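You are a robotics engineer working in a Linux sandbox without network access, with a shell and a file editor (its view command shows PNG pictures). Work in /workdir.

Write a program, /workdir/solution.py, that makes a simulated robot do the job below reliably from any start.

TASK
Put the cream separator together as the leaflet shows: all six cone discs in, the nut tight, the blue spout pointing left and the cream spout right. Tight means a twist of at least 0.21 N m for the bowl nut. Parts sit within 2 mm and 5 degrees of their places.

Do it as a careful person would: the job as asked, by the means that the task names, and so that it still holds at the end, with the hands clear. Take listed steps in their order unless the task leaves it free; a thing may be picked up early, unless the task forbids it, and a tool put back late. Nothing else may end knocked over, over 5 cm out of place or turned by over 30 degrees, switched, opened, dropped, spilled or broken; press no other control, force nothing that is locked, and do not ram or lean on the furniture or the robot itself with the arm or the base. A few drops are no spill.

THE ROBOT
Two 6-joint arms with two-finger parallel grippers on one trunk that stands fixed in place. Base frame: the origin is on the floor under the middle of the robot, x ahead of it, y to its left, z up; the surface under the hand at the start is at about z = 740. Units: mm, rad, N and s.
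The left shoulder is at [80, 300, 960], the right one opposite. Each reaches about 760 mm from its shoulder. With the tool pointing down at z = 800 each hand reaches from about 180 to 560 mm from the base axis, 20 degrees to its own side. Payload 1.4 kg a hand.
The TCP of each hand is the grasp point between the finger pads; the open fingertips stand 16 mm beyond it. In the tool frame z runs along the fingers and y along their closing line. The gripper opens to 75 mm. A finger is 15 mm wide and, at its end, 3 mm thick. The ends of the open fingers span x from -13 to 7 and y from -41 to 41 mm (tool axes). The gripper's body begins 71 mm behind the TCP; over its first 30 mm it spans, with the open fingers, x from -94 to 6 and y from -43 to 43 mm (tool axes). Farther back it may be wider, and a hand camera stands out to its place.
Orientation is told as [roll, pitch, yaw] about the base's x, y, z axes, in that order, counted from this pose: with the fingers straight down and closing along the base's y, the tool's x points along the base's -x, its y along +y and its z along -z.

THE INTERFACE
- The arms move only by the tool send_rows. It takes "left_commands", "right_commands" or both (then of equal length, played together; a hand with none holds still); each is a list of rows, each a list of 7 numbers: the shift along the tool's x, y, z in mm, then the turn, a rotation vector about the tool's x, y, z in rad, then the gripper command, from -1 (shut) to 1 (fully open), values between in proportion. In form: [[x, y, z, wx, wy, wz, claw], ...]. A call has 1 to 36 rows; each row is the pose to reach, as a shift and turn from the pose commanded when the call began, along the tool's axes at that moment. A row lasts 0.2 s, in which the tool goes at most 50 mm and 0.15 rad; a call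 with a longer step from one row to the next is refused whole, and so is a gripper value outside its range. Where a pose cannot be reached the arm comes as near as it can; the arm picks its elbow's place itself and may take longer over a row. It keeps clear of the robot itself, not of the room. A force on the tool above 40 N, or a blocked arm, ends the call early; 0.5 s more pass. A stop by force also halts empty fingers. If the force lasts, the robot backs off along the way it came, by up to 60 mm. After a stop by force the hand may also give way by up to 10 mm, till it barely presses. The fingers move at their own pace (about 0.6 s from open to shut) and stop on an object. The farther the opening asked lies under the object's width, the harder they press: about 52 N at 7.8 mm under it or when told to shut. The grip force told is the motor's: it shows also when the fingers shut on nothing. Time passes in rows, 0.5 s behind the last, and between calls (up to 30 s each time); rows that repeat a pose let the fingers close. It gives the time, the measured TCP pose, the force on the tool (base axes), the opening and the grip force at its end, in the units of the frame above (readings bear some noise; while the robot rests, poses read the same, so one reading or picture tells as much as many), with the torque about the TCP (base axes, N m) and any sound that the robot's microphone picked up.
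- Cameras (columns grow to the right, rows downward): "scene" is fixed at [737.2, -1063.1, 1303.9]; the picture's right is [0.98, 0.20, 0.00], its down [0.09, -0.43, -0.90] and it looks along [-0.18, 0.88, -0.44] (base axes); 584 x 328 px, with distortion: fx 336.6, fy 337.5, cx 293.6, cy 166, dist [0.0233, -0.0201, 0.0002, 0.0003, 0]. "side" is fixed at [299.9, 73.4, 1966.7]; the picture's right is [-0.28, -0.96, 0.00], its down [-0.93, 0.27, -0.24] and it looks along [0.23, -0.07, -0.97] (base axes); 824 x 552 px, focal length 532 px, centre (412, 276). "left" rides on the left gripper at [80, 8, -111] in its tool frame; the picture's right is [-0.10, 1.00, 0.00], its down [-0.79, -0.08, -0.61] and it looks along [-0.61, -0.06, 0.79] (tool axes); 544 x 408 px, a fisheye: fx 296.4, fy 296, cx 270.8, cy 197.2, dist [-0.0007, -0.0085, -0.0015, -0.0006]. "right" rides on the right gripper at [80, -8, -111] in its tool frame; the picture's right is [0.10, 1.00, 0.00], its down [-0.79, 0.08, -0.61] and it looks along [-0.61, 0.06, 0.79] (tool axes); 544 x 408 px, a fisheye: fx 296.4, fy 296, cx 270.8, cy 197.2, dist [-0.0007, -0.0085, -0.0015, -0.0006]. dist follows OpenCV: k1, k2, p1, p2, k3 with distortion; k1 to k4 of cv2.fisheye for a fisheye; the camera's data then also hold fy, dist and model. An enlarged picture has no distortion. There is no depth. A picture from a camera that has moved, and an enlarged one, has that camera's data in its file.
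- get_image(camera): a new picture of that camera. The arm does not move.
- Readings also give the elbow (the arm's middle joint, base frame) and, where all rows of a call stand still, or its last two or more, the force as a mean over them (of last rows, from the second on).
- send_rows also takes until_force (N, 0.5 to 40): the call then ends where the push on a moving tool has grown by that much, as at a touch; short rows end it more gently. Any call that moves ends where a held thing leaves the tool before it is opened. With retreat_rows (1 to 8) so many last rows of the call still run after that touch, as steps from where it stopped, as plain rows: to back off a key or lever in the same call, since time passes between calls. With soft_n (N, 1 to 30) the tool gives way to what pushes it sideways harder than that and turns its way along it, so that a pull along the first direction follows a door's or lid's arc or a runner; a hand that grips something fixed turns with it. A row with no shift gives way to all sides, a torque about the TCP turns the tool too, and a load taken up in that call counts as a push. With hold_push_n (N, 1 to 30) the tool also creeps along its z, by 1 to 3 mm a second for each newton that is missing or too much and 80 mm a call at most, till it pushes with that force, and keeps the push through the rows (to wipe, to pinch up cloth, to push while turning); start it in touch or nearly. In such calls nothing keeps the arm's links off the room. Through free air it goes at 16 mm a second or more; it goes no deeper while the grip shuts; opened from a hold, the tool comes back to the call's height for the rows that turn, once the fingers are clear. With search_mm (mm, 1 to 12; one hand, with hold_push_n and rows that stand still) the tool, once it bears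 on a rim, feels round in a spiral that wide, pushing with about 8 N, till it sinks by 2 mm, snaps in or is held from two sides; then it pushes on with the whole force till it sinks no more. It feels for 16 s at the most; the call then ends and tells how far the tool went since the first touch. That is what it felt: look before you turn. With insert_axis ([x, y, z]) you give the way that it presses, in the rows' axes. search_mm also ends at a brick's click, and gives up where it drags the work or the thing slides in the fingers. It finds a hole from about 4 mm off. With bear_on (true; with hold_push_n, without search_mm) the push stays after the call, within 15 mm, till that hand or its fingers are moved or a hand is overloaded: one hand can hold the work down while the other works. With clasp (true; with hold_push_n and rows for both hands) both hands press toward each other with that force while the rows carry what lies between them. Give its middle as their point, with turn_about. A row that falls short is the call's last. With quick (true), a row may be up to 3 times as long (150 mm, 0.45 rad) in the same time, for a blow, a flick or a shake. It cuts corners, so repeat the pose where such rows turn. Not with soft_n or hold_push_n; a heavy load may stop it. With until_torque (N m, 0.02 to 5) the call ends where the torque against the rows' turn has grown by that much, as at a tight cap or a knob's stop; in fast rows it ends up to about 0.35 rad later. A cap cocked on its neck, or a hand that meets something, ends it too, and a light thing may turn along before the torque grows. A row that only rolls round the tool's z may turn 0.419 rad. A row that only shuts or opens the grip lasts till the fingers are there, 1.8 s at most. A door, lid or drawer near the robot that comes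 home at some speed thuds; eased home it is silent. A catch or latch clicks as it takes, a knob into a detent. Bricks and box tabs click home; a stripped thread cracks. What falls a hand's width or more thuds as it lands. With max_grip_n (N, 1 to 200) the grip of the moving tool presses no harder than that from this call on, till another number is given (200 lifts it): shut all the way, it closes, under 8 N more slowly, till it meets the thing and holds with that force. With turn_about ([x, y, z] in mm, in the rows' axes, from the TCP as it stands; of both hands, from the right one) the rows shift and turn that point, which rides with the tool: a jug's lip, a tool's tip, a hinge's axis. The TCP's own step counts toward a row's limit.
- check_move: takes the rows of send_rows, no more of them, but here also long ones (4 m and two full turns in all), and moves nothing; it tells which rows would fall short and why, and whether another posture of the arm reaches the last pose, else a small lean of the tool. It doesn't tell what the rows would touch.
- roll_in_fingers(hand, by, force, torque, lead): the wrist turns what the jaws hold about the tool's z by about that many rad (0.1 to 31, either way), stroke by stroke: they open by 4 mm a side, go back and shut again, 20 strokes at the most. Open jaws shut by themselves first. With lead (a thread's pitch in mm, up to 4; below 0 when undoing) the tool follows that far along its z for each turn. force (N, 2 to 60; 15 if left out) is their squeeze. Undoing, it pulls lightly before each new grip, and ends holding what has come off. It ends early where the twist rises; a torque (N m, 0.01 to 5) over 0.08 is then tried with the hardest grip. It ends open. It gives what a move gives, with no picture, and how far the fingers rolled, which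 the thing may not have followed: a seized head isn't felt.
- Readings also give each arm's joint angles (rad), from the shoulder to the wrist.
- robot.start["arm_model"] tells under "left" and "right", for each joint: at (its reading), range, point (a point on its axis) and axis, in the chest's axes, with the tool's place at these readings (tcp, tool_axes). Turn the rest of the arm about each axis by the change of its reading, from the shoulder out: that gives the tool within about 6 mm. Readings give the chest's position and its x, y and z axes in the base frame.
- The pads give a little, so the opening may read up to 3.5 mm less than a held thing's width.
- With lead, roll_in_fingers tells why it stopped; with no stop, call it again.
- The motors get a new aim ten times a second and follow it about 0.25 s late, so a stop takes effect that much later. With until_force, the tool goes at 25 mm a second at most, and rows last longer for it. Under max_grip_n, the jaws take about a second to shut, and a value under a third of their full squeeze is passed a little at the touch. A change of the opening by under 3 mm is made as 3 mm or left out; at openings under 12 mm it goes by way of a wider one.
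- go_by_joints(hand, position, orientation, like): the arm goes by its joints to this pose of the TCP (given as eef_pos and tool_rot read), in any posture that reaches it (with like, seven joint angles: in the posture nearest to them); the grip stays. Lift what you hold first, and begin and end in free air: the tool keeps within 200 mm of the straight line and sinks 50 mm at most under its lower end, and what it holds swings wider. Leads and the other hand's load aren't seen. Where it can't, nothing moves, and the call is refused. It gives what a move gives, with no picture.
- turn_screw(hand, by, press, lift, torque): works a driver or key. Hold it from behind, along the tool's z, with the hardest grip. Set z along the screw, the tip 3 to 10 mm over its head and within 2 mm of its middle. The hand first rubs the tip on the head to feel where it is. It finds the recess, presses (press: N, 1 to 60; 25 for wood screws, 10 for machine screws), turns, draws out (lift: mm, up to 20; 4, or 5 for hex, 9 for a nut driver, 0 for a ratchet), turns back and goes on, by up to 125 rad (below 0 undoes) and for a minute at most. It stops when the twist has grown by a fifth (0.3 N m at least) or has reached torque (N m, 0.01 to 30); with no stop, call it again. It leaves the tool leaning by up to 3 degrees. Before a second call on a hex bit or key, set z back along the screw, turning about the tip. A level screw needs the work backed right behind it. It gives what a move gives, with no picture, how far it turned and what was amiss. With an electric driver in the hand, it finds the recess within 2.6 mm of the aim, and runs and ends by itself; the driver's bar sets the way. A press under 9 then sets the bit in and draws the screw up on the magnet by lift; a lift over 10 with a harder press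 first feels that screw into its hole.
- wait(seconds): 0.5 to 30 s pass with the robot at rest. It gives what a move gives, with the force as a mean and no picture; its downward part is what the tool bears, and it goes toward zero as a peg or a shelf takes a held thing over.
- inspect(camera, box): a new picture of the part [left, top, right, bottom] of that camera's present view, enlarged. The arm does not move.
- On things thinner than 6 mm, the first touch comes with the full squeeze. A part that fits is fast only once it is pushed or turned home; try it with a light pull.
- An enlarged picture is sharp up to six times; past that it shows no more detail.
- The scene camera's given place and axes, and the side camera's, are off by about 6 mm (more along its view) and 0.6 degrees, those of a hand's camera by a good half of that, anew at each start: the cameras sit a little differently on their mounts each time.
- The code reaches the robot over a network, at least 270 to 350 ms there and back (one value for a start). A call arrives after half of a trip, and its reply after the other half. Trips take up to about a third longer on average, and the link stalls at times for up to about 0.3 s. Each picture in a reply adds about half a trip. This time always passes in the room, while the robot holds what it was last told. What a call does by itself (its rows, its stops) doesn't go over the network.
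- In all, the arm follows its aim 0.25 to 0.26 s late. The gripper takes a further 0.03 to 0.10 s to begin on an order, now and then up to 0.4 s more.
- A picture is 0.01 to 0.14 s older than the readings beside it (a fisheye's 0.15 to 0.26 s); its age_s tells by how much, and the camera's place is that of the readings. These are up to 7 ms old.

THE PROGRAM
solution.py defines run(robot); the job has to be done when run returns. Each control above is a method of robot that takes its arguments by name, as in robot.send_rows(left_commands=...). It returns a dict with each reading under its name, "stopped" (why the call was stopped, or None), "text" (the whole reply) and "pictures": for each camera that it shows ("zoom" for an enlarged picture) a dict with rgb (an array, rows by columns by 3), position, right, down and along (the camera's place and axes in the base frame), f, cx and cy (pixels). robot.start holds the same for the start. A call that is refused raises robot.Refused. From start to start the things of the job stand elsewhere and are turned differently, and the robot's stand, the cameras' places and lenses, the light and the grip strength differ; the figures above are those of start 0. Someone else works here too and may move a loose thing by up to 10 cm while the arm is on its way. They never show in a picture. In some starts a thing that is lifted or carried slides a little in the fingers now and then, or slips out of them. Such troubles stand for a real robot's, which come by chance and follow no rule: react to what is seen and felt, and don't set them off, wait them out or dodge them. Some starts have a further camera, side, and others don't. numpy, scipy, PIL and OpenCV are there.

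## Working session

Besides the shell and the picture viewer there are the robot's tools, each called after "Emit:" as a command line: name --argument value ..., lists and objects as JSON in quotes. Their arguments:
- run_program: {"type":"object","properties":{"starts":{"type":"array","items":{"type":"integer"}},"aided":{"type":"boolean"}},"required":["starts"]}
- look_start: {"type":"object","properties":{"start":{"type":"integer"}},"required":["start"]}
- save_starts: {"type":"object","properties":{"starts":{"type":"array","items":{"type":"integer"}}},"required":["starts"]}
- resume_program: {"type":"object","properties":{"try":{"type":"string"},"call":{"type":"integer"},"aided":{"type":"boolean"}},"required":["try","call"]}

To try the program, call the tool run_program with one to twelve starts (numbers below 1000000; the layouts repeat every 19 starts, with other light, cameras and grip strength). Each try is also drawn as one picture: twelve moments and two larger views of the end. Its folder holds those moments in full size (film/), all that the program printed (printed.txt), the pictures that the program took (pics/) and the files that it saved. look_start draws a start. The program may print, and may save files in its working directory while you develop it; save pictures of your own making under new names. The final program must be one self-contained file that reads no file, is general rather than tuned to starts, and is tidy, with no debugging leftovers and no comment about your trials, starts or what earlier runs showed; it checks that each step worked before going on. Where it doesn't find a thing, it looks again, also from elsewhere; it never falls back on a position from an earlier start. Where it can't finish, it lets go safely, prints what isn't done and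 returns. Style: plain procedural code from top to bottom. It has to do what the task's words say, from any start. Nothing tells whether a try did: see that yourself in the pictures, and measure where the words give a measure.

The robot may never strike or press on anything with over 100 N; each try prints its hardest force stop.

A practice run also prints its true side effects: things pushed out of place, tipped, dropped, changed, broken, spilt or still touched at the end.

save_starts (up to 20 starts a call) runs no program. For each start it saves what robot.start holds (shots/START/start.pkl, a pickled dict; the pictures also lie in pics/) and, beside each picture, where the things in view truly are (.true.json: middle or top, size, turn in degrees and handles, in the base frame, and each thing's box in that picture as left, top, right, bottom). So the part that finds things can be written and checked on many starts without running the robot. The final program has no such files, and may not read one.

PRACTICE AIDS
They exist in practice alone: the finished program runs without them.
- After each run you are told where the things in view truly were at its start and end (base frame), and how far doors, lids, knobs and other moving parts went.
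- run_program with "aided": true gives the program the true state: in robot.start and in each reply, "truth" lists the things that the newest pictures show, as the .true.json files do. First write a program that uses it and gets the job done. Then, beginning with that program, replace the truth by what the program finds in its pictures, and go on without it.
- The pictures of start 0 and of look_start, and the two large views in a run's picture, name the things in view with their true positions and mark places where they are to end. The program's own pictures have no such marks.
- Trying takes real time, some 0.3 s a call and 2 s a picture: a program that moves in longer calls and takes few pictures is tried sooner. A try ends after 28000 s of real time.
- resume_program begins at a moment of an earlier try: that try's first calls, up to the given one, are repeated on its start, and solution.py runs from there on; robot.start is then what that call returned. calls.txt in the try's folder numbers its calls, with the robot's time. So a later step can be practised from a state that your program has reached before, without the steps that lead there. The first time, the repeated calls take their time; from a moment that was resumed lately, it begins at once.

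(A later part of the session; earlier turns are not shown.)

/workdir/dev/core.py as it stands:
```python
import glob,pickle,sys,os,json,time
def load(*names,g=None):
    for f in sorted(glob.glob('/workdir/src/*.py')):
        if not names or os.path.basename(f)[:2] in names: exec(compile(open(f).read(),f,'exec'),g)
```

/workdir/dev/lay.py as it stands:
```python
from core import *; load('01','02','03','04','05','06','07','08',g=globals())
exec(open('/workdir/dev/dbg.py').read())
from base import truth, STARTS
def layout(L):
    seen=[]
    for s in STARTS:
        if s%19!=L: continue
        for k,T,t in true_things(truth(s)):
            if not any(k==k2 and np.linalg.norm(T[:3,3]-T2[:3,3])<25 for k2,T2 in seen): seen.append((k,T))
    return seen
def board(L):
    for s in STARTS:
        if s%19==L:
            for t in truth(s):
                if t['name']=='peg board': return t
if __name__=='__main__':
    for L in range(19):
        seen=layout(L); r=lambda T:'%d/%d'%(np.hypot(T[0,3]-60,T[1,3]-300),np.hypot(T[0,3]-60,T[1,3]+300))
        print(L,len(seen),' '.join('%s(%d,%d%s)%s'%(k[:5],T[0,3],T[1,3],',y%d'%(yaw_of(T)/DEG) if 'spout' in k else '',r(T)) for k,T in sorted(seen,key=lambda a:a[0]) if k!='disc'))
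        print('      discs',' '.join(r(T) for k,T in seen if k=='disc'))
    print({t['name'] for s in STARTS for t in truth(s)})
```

Emit:
run_program --starts '[60,61,63,64,65,68,70,71,72,73,75]' --aided true

```text
start 60: the program ran to its end; ended at 1711 s after 652 calls; force stops 0; side effects: none; picture: runs/043_start60/film.png
truly, at the start (base frame, mm): sealing ring middle [409.0, 363.0, 762.0], turned -86.0 degrees; cone disc middle [416.0, 275.0, 769.0], turned -86.0 degrees; cone disc middle [422.0, 187.0, 769.0], turned -86.0 degrees; cone disc middle [428.0, 100.0, 769.0], turned -86.0 degrees; cone disc middle [499.0, 369.0, 769.0], turned -86.0 degrees; cone disc middle [505.0, 281.0, 769.0], turned -86.0 degrees; cone disc middle [511.0, 194.0, 769.0], turned -86.0 degrees; necked disc middle [518.0, 106.0, 778.0], turned -86.0 degrees; bowl hood middle [747.0, 32.0, 773.0], turned -108.0 degrees; milk spout middle [642.0, 317.0, 770.0], turned 87.0 degrees; cream spout middle [495.0, -137.0, 761.0], turned -97.0 degrees; float chamber middle [711.0, -96.0, 768.0], turned -179.0 degrees; float middle [461.0, -381.0, 752.0], turned -82.0 degrees; milk can middle [661.0, -392.0, 783.0], turned 113.0 degrees; bowl nut middle [437.0, 22.0, 746.0], turned -150.0 degrees; peg board middle [463.0, 234.0, 760.0], turned -86.0 degrees
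truly, at the end (base frame, mm): sealing ring middle [595.0, -1.0, 850.0], turned -153.0 degrees; cone disc middle [595.0, 0.0, 863.0], turned -57.0 degrees; cone disc middle [595.0, 0.0, 867.0], turned -122.0 degrees; cone disc middle [595.0, 0.0, 871.0], turned -104.0 degrees; cone disc middle [595.0, 0.0, 875.0], turned -116.0 degrees; cone disc middle [595.0, 0.0, 878.0], turned -105.0 degrees; cone disc middle [595.0, 0.0, 882.0], turned -105.0 degrees; necked disc middle [595.0, 0.0, 896.0], turned -93.0 degrees; bowl hood middle [594.0, 0.0, 885.0], turned -99.0 degrees; milk spout middle [594.0, 37.0, 870.0], turned 90.0 degrees; cream spout middle [595.0, -36.0, 897.0], turned -89.0 degrees; float chamber middle [595.0, 0.0, 940.0], turned -178.0 degrees; float middle [596.0, 1.0, 950.0], turned -40.0 degrees; milk can middle [595.0, 0.0, 1003.0], turned 157.0 degrees; bowl nut middle [595.0, 0.0, 925.0], turned -93.0 degrees; peg board middle [463.0, 234.0, 760.0], turned -86.0 degrees
truly, parts that move: separator crank turns from 0 (shut) to 360 (open) degrees: -0 at the start, -0 to -0 on the way, -0 at the end
The separator is put together.
calls 652 clock 1710.8 wall 05:05 05:35

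start 61: the simulator could not run this start; take another

start 63: the program ran to its end; ended at 1615 s after 592 calls; force stops 0; side effects: none; picture: runs/043_start63/film.png
truly, at the start (base frame, mm): sealing ring middle [458.0, 345.0, 762.0], turned -97.0 degrees; cone disc middle [447.0, 257.0, 769.0], turned -97.0 degrees; cone disc middle [437.0, 170.0, 769.0], turned -97.0 degrees; cone disc middle [427.0, 83.0, 769.0], turned -97.0 degrees; cone disc middle [547.0, 334.0, 769.0], turned -97.0 degrees; cone disc middle [537.0, 247.0, 769.0], turned -97.0 degrees; cone disc middle [526.0, 159.0, 769.0], turned -97.0 degrees; necked disc middle [516.0, 72.0, 778.0], turned -97.0 degrees; bowl hood middle [477.0, -69.0, 773.0], turned 94.0 degrees; milk spout middle [689.0, 189.0, 770.0], turned 93.0 degrees; cream spout middle [442.0, -340.0, 761.0], turned -99.0 degrees; float chamber middle [695.0, -235.0, 768.0], turned 6.0 degrees; float middle [486.0, -566.0, 752.0], turned 114.0 degrees; milk can middle [656.0, -449.0, 783.0], turned -93.0 degrees; bowl nut middle [365.0, -55.0, 746.0], turned 119.0 degrees; peg board middle [487.0, 208.0, 760.0], turned -97.0 degrees
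truly, at the end (base frame, mm): sealing ring middle [595.0, -101.0, 850.0], turned -174.0 degrees; cone disc middle [594.0, -100.0, 871.0], turned -126.0 degrees; cone disc middle [594.0, -100.0, 867.0], turned -137.0 degrees; cone disc middle [595.0, -100.0, 863.0], turned -120.0 degrees; cone disc middle [594.0, -100.0, 882.0], turned -99.0 degrees; cone disc middle [594.0, -100.0, 878.0], turned -141.0 degrees; cone disc middle [594.0, -100.0, 875.0], turned -137.0 degrees; necked disc middle [595.0, -100.0, 895.0], turned -113.0 degrees; bowl hood middle [594.0, -100.0, 885.0], turned 94.0 degrees; milk spout middle [595.0, -64.0, 870.0], turned 90.0 degrees; cream spout middle [596.0, -137.0, 897.0], turned -90.0 degrees; float chamber middle [595.0, -100.0, 940.0], turned 4.0 degrees; float middle [596.0, -99.0, 950.0], turned 163.0 degrees; milk can middle [596.0, -100.0, 1003.0], turned -59.0 degrees; bowl nut middle [595.0, -100.0, 925.0], turned 173.0 degrees; peg board middle [487.0, 209.0, 760.0], turned -97.0 degrees
truly, parts that move: separator crank turns from 0 (shut) to 360 (open) degrees: -0 at the start, -0 to -0 on the way, -0 at the end
The separator is put together.
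calls 592 clock 1614.7 wall 05:05 05:34

start 64: the program ran to its end; ended at 2972 s after 1171 calls; force stops 0; side effects: none; picture: runs/043_start64/film.png
truly, at the start (base frame, mm): sealing ring middle [450.0, 340.0, 762.0], turned -92.0 degrees; cone disc middle [448.0, 252.0, 769.0], turned -92.0 degrees; cone disc middle [445.0, 164.0, 769.0], turned -92.0 degrees; cone disc middle [442.0, 76.0, 769.0], turned -92.0 degrees; cone disc middle [540.0, 337.0, 769.0], turned -92.0 degrees; cone disc middle [538.0, 249.0, 769.0], turned -92.0 degrees; cone disc middle [535.0, 161.0, 769.0], turned -92.0 degrees; necked disc middle [532.0, 73.0, 778.0], turned -92.0 degrees; bowl hood middle [491.0, -71.0, 773.0], turned 93.0 degrees; milk spout middle [719.0, 139.0, 770.0], turned -21.0 degrees; cream spout middle [490.0, -244.0, 761.0], turned -77.0 degrees; float chamber middle [713.0, -163.0, 768.0], turned 143.0 degrees; float middle [457.0, -412.0, 752.0], turned -147.0 degrees; milk can middle [730.0, -448.0, 783.0], turned 102.0 degrees; bowl nut middle [421.0, -34.0, 746.0], turned -98.0 degrees; peg board middle [491.0, 206.0, 760.0], turned -92.0 degrees
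truly, at the end (base frame, mm): sealing ring middle [645.0, -50.0, 850.0], turned -163.0 degrees; cone disc middle [645.0, -50.0, 871.0], turned -120.0 degrees; cone disc middle [645.0, -50.0, 867.0], turned -123.0 degrees; cone disc middle [645.0, -50.0, 863.0], turned -107.0 degrees; cone disc middle [645.0, -50.0, 883.0], turned -104.0 degrees; cone disc middle [645.0, -50.0, 875.0], turned -109.0 degrees; cone disc middle [645.0, -50.0, 879.0], turned -86.0 degrees; necked disc middle [645.0, -50.0, 896.0], turned -89.0 degrees; bowl hood middle [645.0, -50.0, 885.0], turned 85.0 degrees; milk spout middle [659.0, -15.0, 870.0], turned 70.0 degrees; cream spout middle [648.0, -87.0, 897.0], turned -87.0 degrees; float chamber middle [645.0, -50.0, 940.0], turned 138.0 degrees; float middle [643.0, -48.0, 950.0], turned -107.0 degrees; milk can middle [645.0, -50.0, 1003.0], turned 104.0 degrees; bowl nut middle [645.0, -50.0, 925.0], turned -34.0 degrees; peg board middle [491.0, 206.0, 760.0], turned -92.0 degrees
truly, parts that move: separator crank turns from 0 (shut) to 360 (open) degrees: -0 at the start, -0 to -0 on the way, -0 at the end
The separator is put together.
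calls 1171 clock 2971.8 wall 05:05 05:51

start 65: the program ran to its end; ended at 1797 s after 663 calls; force stops 0; side effects: none; picture: runs/043_start65/film.png
truly, at the start (base frame, mm): sealing ring middle [404.0, 320.0, 762.0], turned -89.0 degrees; cone disc middle [407.0, 232.0, 769.0], turned -89.0 degrees; cone disc middle [409.0, 144.0, 769.0], turned -89.0 degrees; cone disc middle [411.0, 56.0, 769.0], turned -89.0 degrees; cone disc middle [494.0, 322.0, 769.0], turned -89.0 degrees; cone disc middle [497.0, 234.0, 769.0], turned -89.0 degrees; cone disc middle [499.0, 146.0, 769.0], turned -89.0 degrees; necked disc middle [501.0, 58.0, 778.0], turned -89.0 degrees; bowl hood middle [612.0, 9.0, 773.0], turned -109.0 degrees; milk spout middle [642.0, 215.0, 770.0], turned 105.0 degrees; cream spout middle [517.0, -260.0, 761.0], turned -97.0 degrees; float chamber middle [794.0, -229.0, 768.0], turned -105.0 degrees; float middle [440.0, -553.0, 752.0], turned -94.0 degrees; milk can middle [700.0, -530.0, 783.0], turned -60.0 degrees; bowl nut middle [482.0, -33.0, 746.0], turned 37.0 degrees; peg board middle [453.0, 189.0, 760.0], turned -89.0 degrees
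truly, at the end (base frame, mm): sealing ring middle [594.0, -100.0, 850.0], turned -90.0 degrees; cone disc middle [594.0, -100.0, 863.0], turned -125.0 degrees; cone disc middle [594.0, -100.0, 871.0], turned -124.0 degrees; cone disc middle [594.0, -100.0, 867.0], turned -118.0 degrees; cone disc middle [595.0, -100.0, 875.0], turned -108.0 degrees; cone disc middle [594.0, -100.0, 878.0], turned -115.0 degrees; cone disc middle [594.0, -100.0, 882.0], turned -137.0 degrees; necked disc middle [595.0, -100.0, 895.0], turned -108.0 degrees; bowl hood middle [595.0, -100.0, 885.0], turned -87.0 degrees; milk spout middle [596.0, -64.0, 870.0], turned 88.0 degrees; cream spout middle [594.0, -137.0, 897.0], turned -92.0 degrees; float chamber middle [595.0, -100.0, 940.0], turned -92.0 degrees; float middle [595.0, -100.0, 950.0], turned -40.0 degrees; milk can middle [595.0, -100.0, 1003.0], turned -25.0 degrees; bowl nut middle [595.0, -100.0, 925.0], turned 112.0 degrees; peg board middle [453.0, 189.0, 760.0], turned -89.0 degrees
truly, parts that move: separator crank turns from 0 (shut) to 360 (open) degrees: -0 at the start, -0 to -0 on the way, -0 at the end
The separator is put together.
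calls 663 clock 1796.8 wall 05:05 05:35

start 68: the simulator could not run this start; take another

start 70: the simulator could not run this start; take another

start 71: the simulator could not run this start; take another

start 72: the simulator could not run this start; take another

start 73: the program ran to its end; ended at 1773 s after 650 calls; force stops 0; side effects: none; picture: runs/043_start73/film.png
truly, at the start (base frame, mm): sealing ring middle [460.0, 315.0, 762.0], turned -90.0 degrees; cone disc middle [460.0, 227.0, 769.0], turned -90.0 degrees; cone disc middle [459.0, 139.0, 769.0], turned -90.0 degrees; cone disc middle [458.0, 51.0, 769.0], turned -90.0 degrees; cone disc middle [550.0, 315.0, 769.0], turned -90.0 degrees; cone disc middle [550.0, 227.0, 769.0], turned -90.0 degrees; cone disc middle [549.0, 139.0, 769.0], turned -90.0 degrees; necked disc middle [548.0, 51.0, 778.0], turned -90.0 degrees; bowl hood middle [504.0, -50.0, 773.0], turned -74.0 degrees; milk spout middle [703.0, 119.0, 770.0], turned -74.0 degrees; cream spout middle [499.0, -261.0, 761.0], turned -88.0 degrees; float chamber middle [687.0, -230.0, 768.0], turned 79.0 degrees; float middle [523.0, -422.0, 752.0], turned 68.0 degrees; milk can middle [713.0, -546.0, 783.0], turned 29.0 degrees; bowl nut middle [418.0, -70.0, 746.0], turned -66.0 degrees; peg board middle [504.0, 183.0, 760.0], turned -90.0 degrees
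truly, at the end (base frame, mm): sealing ring middle [644.0, -100.0, 850.0], turned -165.0 degrees; cone disc middle [645.0, -100.0, 867.0], turned -132.0 degrees; cone disc middle [645.0, -100.0, 871.0], turned -132.0 degrees; cone disc middle [645.0, -100.0, 863.0], turned -113.0 degrees; cone disc middle [645.0, -100.0, 882.0], turned -107.0 degrees; cone disc middle [645.0, -100.0, 875.0], turned -115.0 degrees; cone disc middle [645.0, -100.0, 878.0], turned -93.0 degrees; necked disc middle [645.0, -100.0, 895.0], turned -107.0 degrees; bowl hood middle [646.0, -100.0, 885.0], turned -87.0 degrees; milk spout middle [646.0, -63.0, 870.0], turned 90.0 degrees; cream spout middle [646.0, -137.0, 897.0], turned -89.0 degrees; float chamber middle [646.0, -100.0, 940.0], turned 46.0 degrees; float middle [645.0, -101.0, 950.0], turned 107.0 degrees; milk can middle [646.0, -100.0, 1003.0], turned 71.0 degrees; bowl nut middle [645.0, -100.0, 925.0], turned 5.0 degrees; peg board middle [504.0, 183.0, 760.0], turned -90.0 degrees
truly, parts that move: separator crank turns from 0 (shut) to 360 (open) degrees: -0 at the start, -0 to -0 on the way, -0 at the end
The separator is put together.
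calls 650 clock 1772.5 wall 05:05 05:35

start 75: the program ran to its end; ended at 2019 s after 782 calls; force stops 0; side effects: none; picture: runs/043_start75/film.png
truly, at the start (base frame, mm): sealing ring middle [416.0, 337.0, 762.0], turned -84.0 degrees; cone disc middle [425.0, 250.0, 769.0], turned -84.0 degrees; cone disc middle [434.0, 162.0, 769.0], turned -84.0 degrees; cone disc middle [442.0, 75.0, 769.0], turned -84.0 degrees; cone disc middle [506.0, 346.0, 769.0], turned -84.0 degrees; cone disc middle [514.0, 259.0, 769.0], turned -84.0 degrees; cone disc middle [523.0, 171.0, 769.0], turned -84.0 degrees; necked disc middle [532.0, 84.0, 778.0], turned -84.0 degrees; bowl hood middle [487.0, -72.0, 773.0], turned -28.0 degrees; milk spout middle [660.0, 46.0, 770.0], turned -87.0 degrees; cream spout middle [425.0, -314.0, 761.0], turned -92.0 degrees; float chamber middle [739.0, -239.0, 768.0], turned -20.0 degrees; float middle [430.0, -468.0, 752.0], turned 76.0 degrees; milk can middle [721.0, -487.0, 783.0], turned -80.0 degrees; bowl nut middle [480.0, -169.0, 746.0], turned 69.0 degrees; peg board middle [474.0, 211.0, 760.0], turned -84.0 degrees
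truly, at the end (base frame, mm): sealing ring middle [595.0, -101.0, 850.0], turned -173.0 degrees; cone disc middle [595.0, -100.0, 863.0], turned -122.0 degrees; cone disc middle [595.0, -100.0, 867.0], turned -136.0 degrees; cone disc middle [595.0, -100.0, 871.0], turned -107.0 degrees; cone disc middle [595.0, -100.0, 878.0], turned -137.0 degrees; cone disc middle [595.0, -100.0, 882.0], turned -132.0 degrees; necked disc middle [595.0, -100.0, 895.0], turned -107.0 degrees; bowl hood middle [595.0, -99.0, 885.0], turned -21.0 degrees; milk spout middle [595.0, -62.0, 870.0], turned 90.0 degrees; cream spout middle [595.0, -135.0, 897.0], turned -90.0 degrees; float chamber middle [596.0, -98.0, 940.0], turned -22.0 degrees; float middle [595.0, -99.0, 950.0], turned 129.0 degrees; milk can middle [596.0, -99.0, 1003.0], turned -27.0 degrees; bowl nut middle [595.0, -100.0, 925.0], turned -146.0 degrees; peg board middle [474.0, 211.0, 760.0], turned -84.0 degrees
truly, parts that move: separator crank turns from 0 (shut) to 360 (open) degrees: -0 at the start, -0 to -0 on the way, -0 at the end
The separator is put together.
calls 782 clock 2018.8 wall 05:05 05:40
```

```bash
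cd /workdir; ls -d runs/043*; for s in 61 68 70 71 72; do ls runs/043_start$s 2>/dev/null | wc -l; tail -2 runs/043_start$s/trace.txt 2>/dev/null| cut -c1-150; done; cat dev/res.py dev/up.py; grep -E "CHECKPOINT|SITS|STOPPED|PLAN|SOUND" runs/043_start64/trace.txt | awk '/milk/{f=1} f' | cut -c1-130
```

```text
runs/043_start60
runs/043_start61
runs/043_start63
runs/043_start64
runs/043_start65
runs/043_start68
runs/043_start70
runs/043_start71
runs/043_start72
runs/043_start73
runs/043_start75
4
[0] > first_look
[16]   > find_missing (..,..,..,..)
4
[0] > first_look
[16]   > find_missing (..,..,..,..)
4
[0] > first_look
[16]   > find_missing (..,..,..,..)
4
[0] > first_look
[16]   > find_missing (..,..,..,..)
4
[0] > first_look
[16]   > find_missing (..,..,..,..)
import sys,glob,re,os
for d in sorted(glob.glob('/workdir/runs/%s_*'%sys.argv[1])):
    L=open(d+'/trace.txt').read().split('\n'); P=open(d+'/printed.txt').read().strip().split('\n')
    takes={}
    for l in L:
        m=re.search(r'> (take|draw_near|put_aside|find_again|set_down) (?:left |right )?([a-z]+(?: \d)?)',l)
        if m: takes.setdefault(m[2],[]).append(m[1][0] if m[1]!='find_again' else 'F')
    odd=' '.join('%s:%s'%(k,''.join(v)) for k,v in takes.items() if len(v)>1)
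    st=[l for l in L if 'STACK' in l]
    print(os.path.basename(d)[9:],'L%d'%(int(d.split('start')[-1])%19),'|',odd,'| strokes',sum('stroke' in l for l in L),'stops',sum('STOPPED' in l and 'torque' not in l for l in L),'|',' / '.join(p[:70] for p in P[-4:] if p),'|',re.sub(r'\s+',' ',st[-1].split('STACK')[1]) if st else '')
import sys,glob,re,os
for d in sorted(glob.glob('/workdir/runs/%s*'%sys.argv[1])):
    L=open(d+'/trace.txt').read().split('\n'); n=0; print(os.path.basename(d)[4:]); last=''
    for i,l in enumerate(L):
        if '> set_on' in l: n=0; nest=False
        if ' lined ' in l: n+=1
        if ' nested ' in l: nest=True
        m=re.search(r'LETGO (milk|cream|chamber|can|float)\D*\[(.*?)\] axis \[(.*?)\](.*)',l)
        if m: last='%s x%d%s go[%s] ax[%s]'%(m[1],n-1,'' if nest else ' NOT',' '.join(m[2].split()),' '.join(m[3].split()))
        m=re.search(r'SITS (milk|cream|chamber|can|float)\D*? (\S+)(?: \[(.*?)\] lean (\S+) yaw (\S+))?$',l)
        if m and (len(sys.argv)<3 or m[1] in sys.argv[2:]):
            t=[x for x in L[i+1].split('TRUTH')[-1].split('axis')[0].split('|') if m[1] in x]
            print('  ',last,'->',m[2],'[%s]'%' '.join((m[3] or '').split()),m[5] if m[1] in 'milk cream' else '','T',' '.join(t[0].split()[1:]).replace('spout','') if t else '')
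[430] CHECKPOINT milk spout clock 1179
[430]     PLAN milk spout left tilt 45 head -42 cost 6.7 spot <[460. -60. 740.] y140> slack 32
[445]     PLAN milk spout right tilt 50 head 80 cost 2.0 spot None slack 207
[482]   SITS milk spout 1.55 [  0.    0.7 100.4] lean 0.1 yaw 82.2
[482]     PLAN milk spout right tilt 50 head 32 cost 2.2 spot None slack 35
[534]   SITS milk spout 1.55 [  0.4  -0.4 100.4] lean 0.1 yaw 82.3
[534]     PLAN milk spout right tilt 50 head 2 cost 2.2 spot None slack 42
[567]   SITS milk spout 1.55 [  0.2  -0.1 100.3] lean 0.1 yaw 82.3
[567]     PLAN milk spout right tilt 50 head 2 cost 2.2 spot None slack 42
[597]   SITS milk spout 1.61 [ -0.6   0.2 100.4] lean 0.1 yaw 81.9
[597]     PLAN milk spout right tilt 50 head 32 cost 2.2 spot None slack 35
[632]   SITS milk spout 1.47 [  0.5   0.4 100.3] lean 0.1 yaw 82.7
[632]     PLAN milk spout right tilt 50 head 33 cost 2.2 spot None slack 35
[659]   SITS milk spout 1.53 [  0.3  -0.5 100.4] lean 0.1 yaw 82.3
[659]     PLAN milk spout right tilt 50 head 2 cost 2.2 spot None slack 42
[704]   SITS milk spout 1.83 [ -0.6  -0.  100.4] lean 0.1 yaw 80.8
[704] CHECKPOINT cream spout clock 1875
[704]     PLAN cream spout right tilt 55 head 43 cost 1.3 spot None slack 275
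[740]   SITS cream spout 1.00 [  0.6  -0.1 136.3] lean 0.1 yaw -85.0
[740]     PLAN cream spout right tilt 58 head 35 cost 0.9 spot None slack 58
[772]   SITS cream spout 0.56 [ -0.4   1.1 136.2] lean 0.1 yaw -88.3
[772] CHECKPOINT chamber clock 2035
[772]     PLAN chamber right tilt 59 head 30 cost 1.8 spot None slack 16
[804]   SITS chamber 0.89 [ -0.8   1.6 172.5] lean 0.0 yaw -14.9
[804]     PLAN chamber right tilt 66 head 15 cost 0.6 spot None slack 68
[878]   SITS chamber 0.68 [ -1.3   0.5 172.4] lean 0.1 yaw -15.0
[878] CHECKPOINT float clock 2283
[878]     PLAN float right tilt 51 head -10 cost 11.0 spot None slack 278
[923]   SITS float 0.65 [ -0.6   1.2 198.4] lean 0.1 yaw 33.8
[923] CHECKPOINT can clock 2399
[923]     PLAN can right tilt 69 head -3 cost 0.8 spot None slack 56
[952]   SITS can 1.30 [ -2.3   1.3 219.8] lean 0.2 yaw 41.3
[952]     PLAN can right tilt 74 head 13 cost 0.6 spot None slack 70
[984]   SITS can 0.89 [ -1.3   1.2 219.9] lean 0.2 yaw 33.6
[984]     PLAN can right tilt 74 head 6 cost 0.6 spot None slack 77
[1124]   SITS can inf [ 11.2   0.6 227.7] lean 12.3 yaw 24.8
[1124]     PLAN can right tilt 74 head 7 cost 0.6 spot None slack 63
[1170]   SITS can 0.38 [ -0.7   0.3 220. ] lean 0.2 yaw 18.8
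```

```bash
cd /workdir; free -m | head -2; cd dev; /usr/bin/time -f "%M kB %e s" python det5.py 9 30; cd ..; awk '/^\[445\]/{f=1} /^\[536\]/{f=0} f' runs/043_start64/trace.txt | grep -vE " (base|hood) fit" | sed 's/  */ /g' | cut -c1-150 | head -60
```

```text
               total        used        free      shared  buff/cache   available
Mem:            3984         385        3404          13         439        3599
[445] PLAN milk spout right tilt 50 head 80 cost 2.0 spot None slack 207
[445] < make_ready {hand=right grip=<[51. 32. 39.] y120> cost=2.0 spot=None}
[445] > take right milk spout <[51. 32. 39.] y120>
[448] see#247 r w milk spout fit 0.61 OK at [460.6 -60.9 739.3] axis [-0.9 -0.1] yaw 137.9 inno [ 0.6 -0.7 0.5]
[450] see#248 r z milk spout fit 0.71 OK at [461. -60.9 738.9] axis [-1.1 -0.4] yaw 138.0 inno [-0.8 -0.9 0.1]
[456] gripped r tcp [402.1 -49.3 780.3] open 2.5 F [ 0.5 -0.7 0.2] M [ 6. -4. 4.]
[458] see#249 r w milk spout fit 0.72 OK at [461.3 -57.4 779.5] axis [-0.4 -0.4] yaw 137.7 inno [ 0.9 -0.8 3.5]
[458] < take True
[458] > set_on right milk spout
[461] see#250 r z milk spout fit 0.70 OK at [647.1 -45. 945.3] axis [-2.6 -1.9] yaw 86.2 inno [-0.1 -0.4 1. ]
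[462] see#255 l z milk spout fit 0.60 OK at [646.9 -48.4 944.9] axis [-2.8 -1.9] yaw 86.2 inno [-0.8 -0.1 1.1]
[466] see#256 r z milk spout fit 0.68 OK at [644.1 -47. 944.5] axis [-1.1 -0.9] yaw 87.8 inno [-0.1 -0.2 0.3]
[467] see#261 l z milk spout fit 0.60 OK at [642.7 -48.4 944.6] axis [-1.4 -1. ] yaw 87.9 inno [-0.5 0.6 0.1]
[468] lined milk spout [ 0.7 0.5 204.4] axis [-0.8 -0.6] yaw 90.2
[470] see#262 r z milk spout fit 0.73 OK at [646. -47.5 853.3] axis [-0. -0.1] yaw 90.0 inno [ 0.1 -0.2 0.2]
[471] see#267 l z milk spout fit 0.61 OK at [644.7 -47.7 854.5] axis [-0.3 -0.5] yaw 87.1 inno [ 0.4 1.8 -1.9]
[472] lined milk spout [ 0.3 -0.1 111.3] axis [-0.1 -0.1] yaw 90.0
[474] wiggled True r tcp [604.4 -7.3 886. ] open 2.5 F [-0.3 -0.9 -0.9] M [ 1. 10. 0.]
[475] see#268 r z milk spout fit 0.72 OK at [644.1 -49.2 842.9] axis [ 0.1 -0. ] yaw 90.3 inno [-0.1 -0.1 -0.1]
[476] see#273 l z milk spout fit 0.61 OK at [642.5 -48.5 843.6] axis [-0.1 -0.1] yaw 88.8 inno [ 0.1 1. -1.3]
[477] nested milk spout [ 0.3 0.1 101.2] axis [-0.1 -0.2] yaw 90.0
[477] LETGO milk spout [ 0.3 0.1 101.2] axis [-0.1 -0.2] yaw 90.0
[479] < set_on True
[481] see#274 r z milk spout fit 0.81 OK at [644.7 -48.9 841.1] axis [-0.2 -0.2] yaw 82.2 inno [ 0.6 0.7 -0. ]
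[482] see#279 l z milk spout fit 0.70 OK at [644.2 -47.8 841.4] axis [-0.4 -0.1] yaw 82.2 inno [-0.3 0.7 -1.2]
[482] PIN milk spout [-0. 0.7 0.5] [-0.2 -0. ] > [0. 0.7]
[482] SITS milk spout 1.55 [ 0. 0.7 100.4] lean 0.1 yaw 82.2
[482] TRUTH necked disc [645. -50.] z878 t0 | hood [645. -50.] z852 t0 | milk spout [645.6 -49.2] z840 t0 y-17.0 | nut [645. -50.] z919 t0 y-34.0 axis
[482] > make_ready milk spout
[482] PLAN milk spout right tilt 50 head 32 cost 2.2 spot None slack 35
[482] < make_ready {hand=right grip=<[44. 40. 39.] y130> cost=2.2 spot=None}
[482] > take right milk spout <[44. 40. 39.] y130>
[484] see#280 r w milk spout fit 0.64 OK at [644.9 -46.5 840.7] axis [-0.3 -0.1] yaw 81.3 inno [ 2. -0.1 1.4]
[486] see#281 r z milk spout fit 0.74 OK at [644.8 -46.5 840.7] axis [-0.2 -0.1] yaw 81.6 inno [ 0. -0.1 -0. ]
[491] gripped r tcp [612.3 1.7 880. ] open 4.3 F [-1.6 -0.8 1.1] M [ 0. 3. -1.]
[493] see#282 r z milk spout fit 0.74 OK at [637.5 -52.5 940.7] axis [0.1 0.8] yaw 80.6 inno [-1. 0.4 0.5]
[493] < take True
[493] > set_on right milk spout
[495] see#283 r z milk spout fit 0.71 OK at [643.8 -49.2 944.9] axis [-0.4 -0.1] yaw 89.7 inno [-0.2 -0.1 0.3]
[496] see#288 l z milk spout fit 0.62 OK at [642.3 -49.6 944.5] axis [-0.6 -0.1] yaw 89.7 inno [-0.5 0.8 -0.2]
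[500] lined milk spout [ -0.8 0.9 207. ] axis [ 0.1 -0.1] yaw 90.0
[502] see#289 r z milk spout fit 0.73 OK at [645.4 -49.6 852.6] axis [0.1 0.3] yaw 93.0 inno [ 0.1 -0.3 -0. ]
[503] see#294 l z milk spout fit 0.62 OK at [644.4 -50.5 852.8] axis [-0.1 0.1] yaw 94.8 inno [-0.3 1.1 -0.9]
[507] see#295 r z milk spout fit 0.75 OK at [645.1 -48.1 851. ] axis [-0.3 -0.6] yaw 83.4 inno [0.2 0.1 0.4]
[508] see#300 l z milk spout fit 0.58 OK at [643.9 -49.1 850.7] axis [-0.3 -0.5] yaw 81.3 inno [-0.2 0.8 -1. ]
[511] see#301 r z milk spout fit 0.73 OK at [646.2 -47.4 852.9] axis [-0.5 -0.1] yaw 92.7 inno [-0.4 -0.2 0.5]
[512] see#306 l z milk spout fit 0.63 OK at [644.1 -48.1 853. ] axis [-0.4 0. ] yaw 92.5 inno [-1.4 1.4 -1. ]
[515] lined milk spout [ -0.4 -0.1 113.5] axis [-0. -0.1] yaw 90.0
[517] wiggled True r tcp [601.8 -8.2 883.5] open 4.3 F [ 0. -0.1 -1.5] M [7. 2. 3.]
[518] see#307 r z milk spout fit 0.74 OK at [643.8 -49. 844.5] axis [ 0.3 -0.1] yaw 89.5 inno [-0.3 -0.3 0.9]
[519] see#312 l z milk spout fit 0.62 OK at [642.6 -50.3 844.4] axis [0.3 0. ] yaw 88.6 inno [-0.8 0.5 -0.4]
[522] see#313 r z milk spout fit 0.73 OK at [645.4 -46.9 851.9] axis [ 0. -0.3] yaw 88.9 inno [-0.7 -0.4 1.4]
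[523] see#318 l z milk spout fit 0.62 OK at [643.5 -47.3 851.4] axis [ 0.1 -0.1] yaw 90.5 inno [-1.1 0.6 -0.1]
[524] lined milk spout [ -0.2 0.5 111.5] axis [ 0. -0.1] yaw 89.9
[526] wiggled True r tcp [601.8 -9.6 880.7] open 4.3 F [ 0.2 0.5 -0.5] M [9. 3. 1.]
[527] see#319 r z milk spout fit 0.73 OK at [644.9 -50.5 841.8] axis [0.4 0. ] yaw 90.3 inno [-0.5 -0.6 1.1]
[528] see#324 l z milk spout fit 0.60 OK at [642.9 -50.1 841.7] axis [ 0.3 -0.1] yaw 88.2 inno [-0.6 0.4 -0.3]
[529] nested milk spout [ 0. 0.5 101.4] axis [-0.1 -0.1] yaw 89.8
[529] LETGO milk spout [ 0. 0.5 101.4] axis [-0.1 -0.1] yaw 89.8
[531] < set_on Truebash: /usr/bin/time: No such file or directory
```

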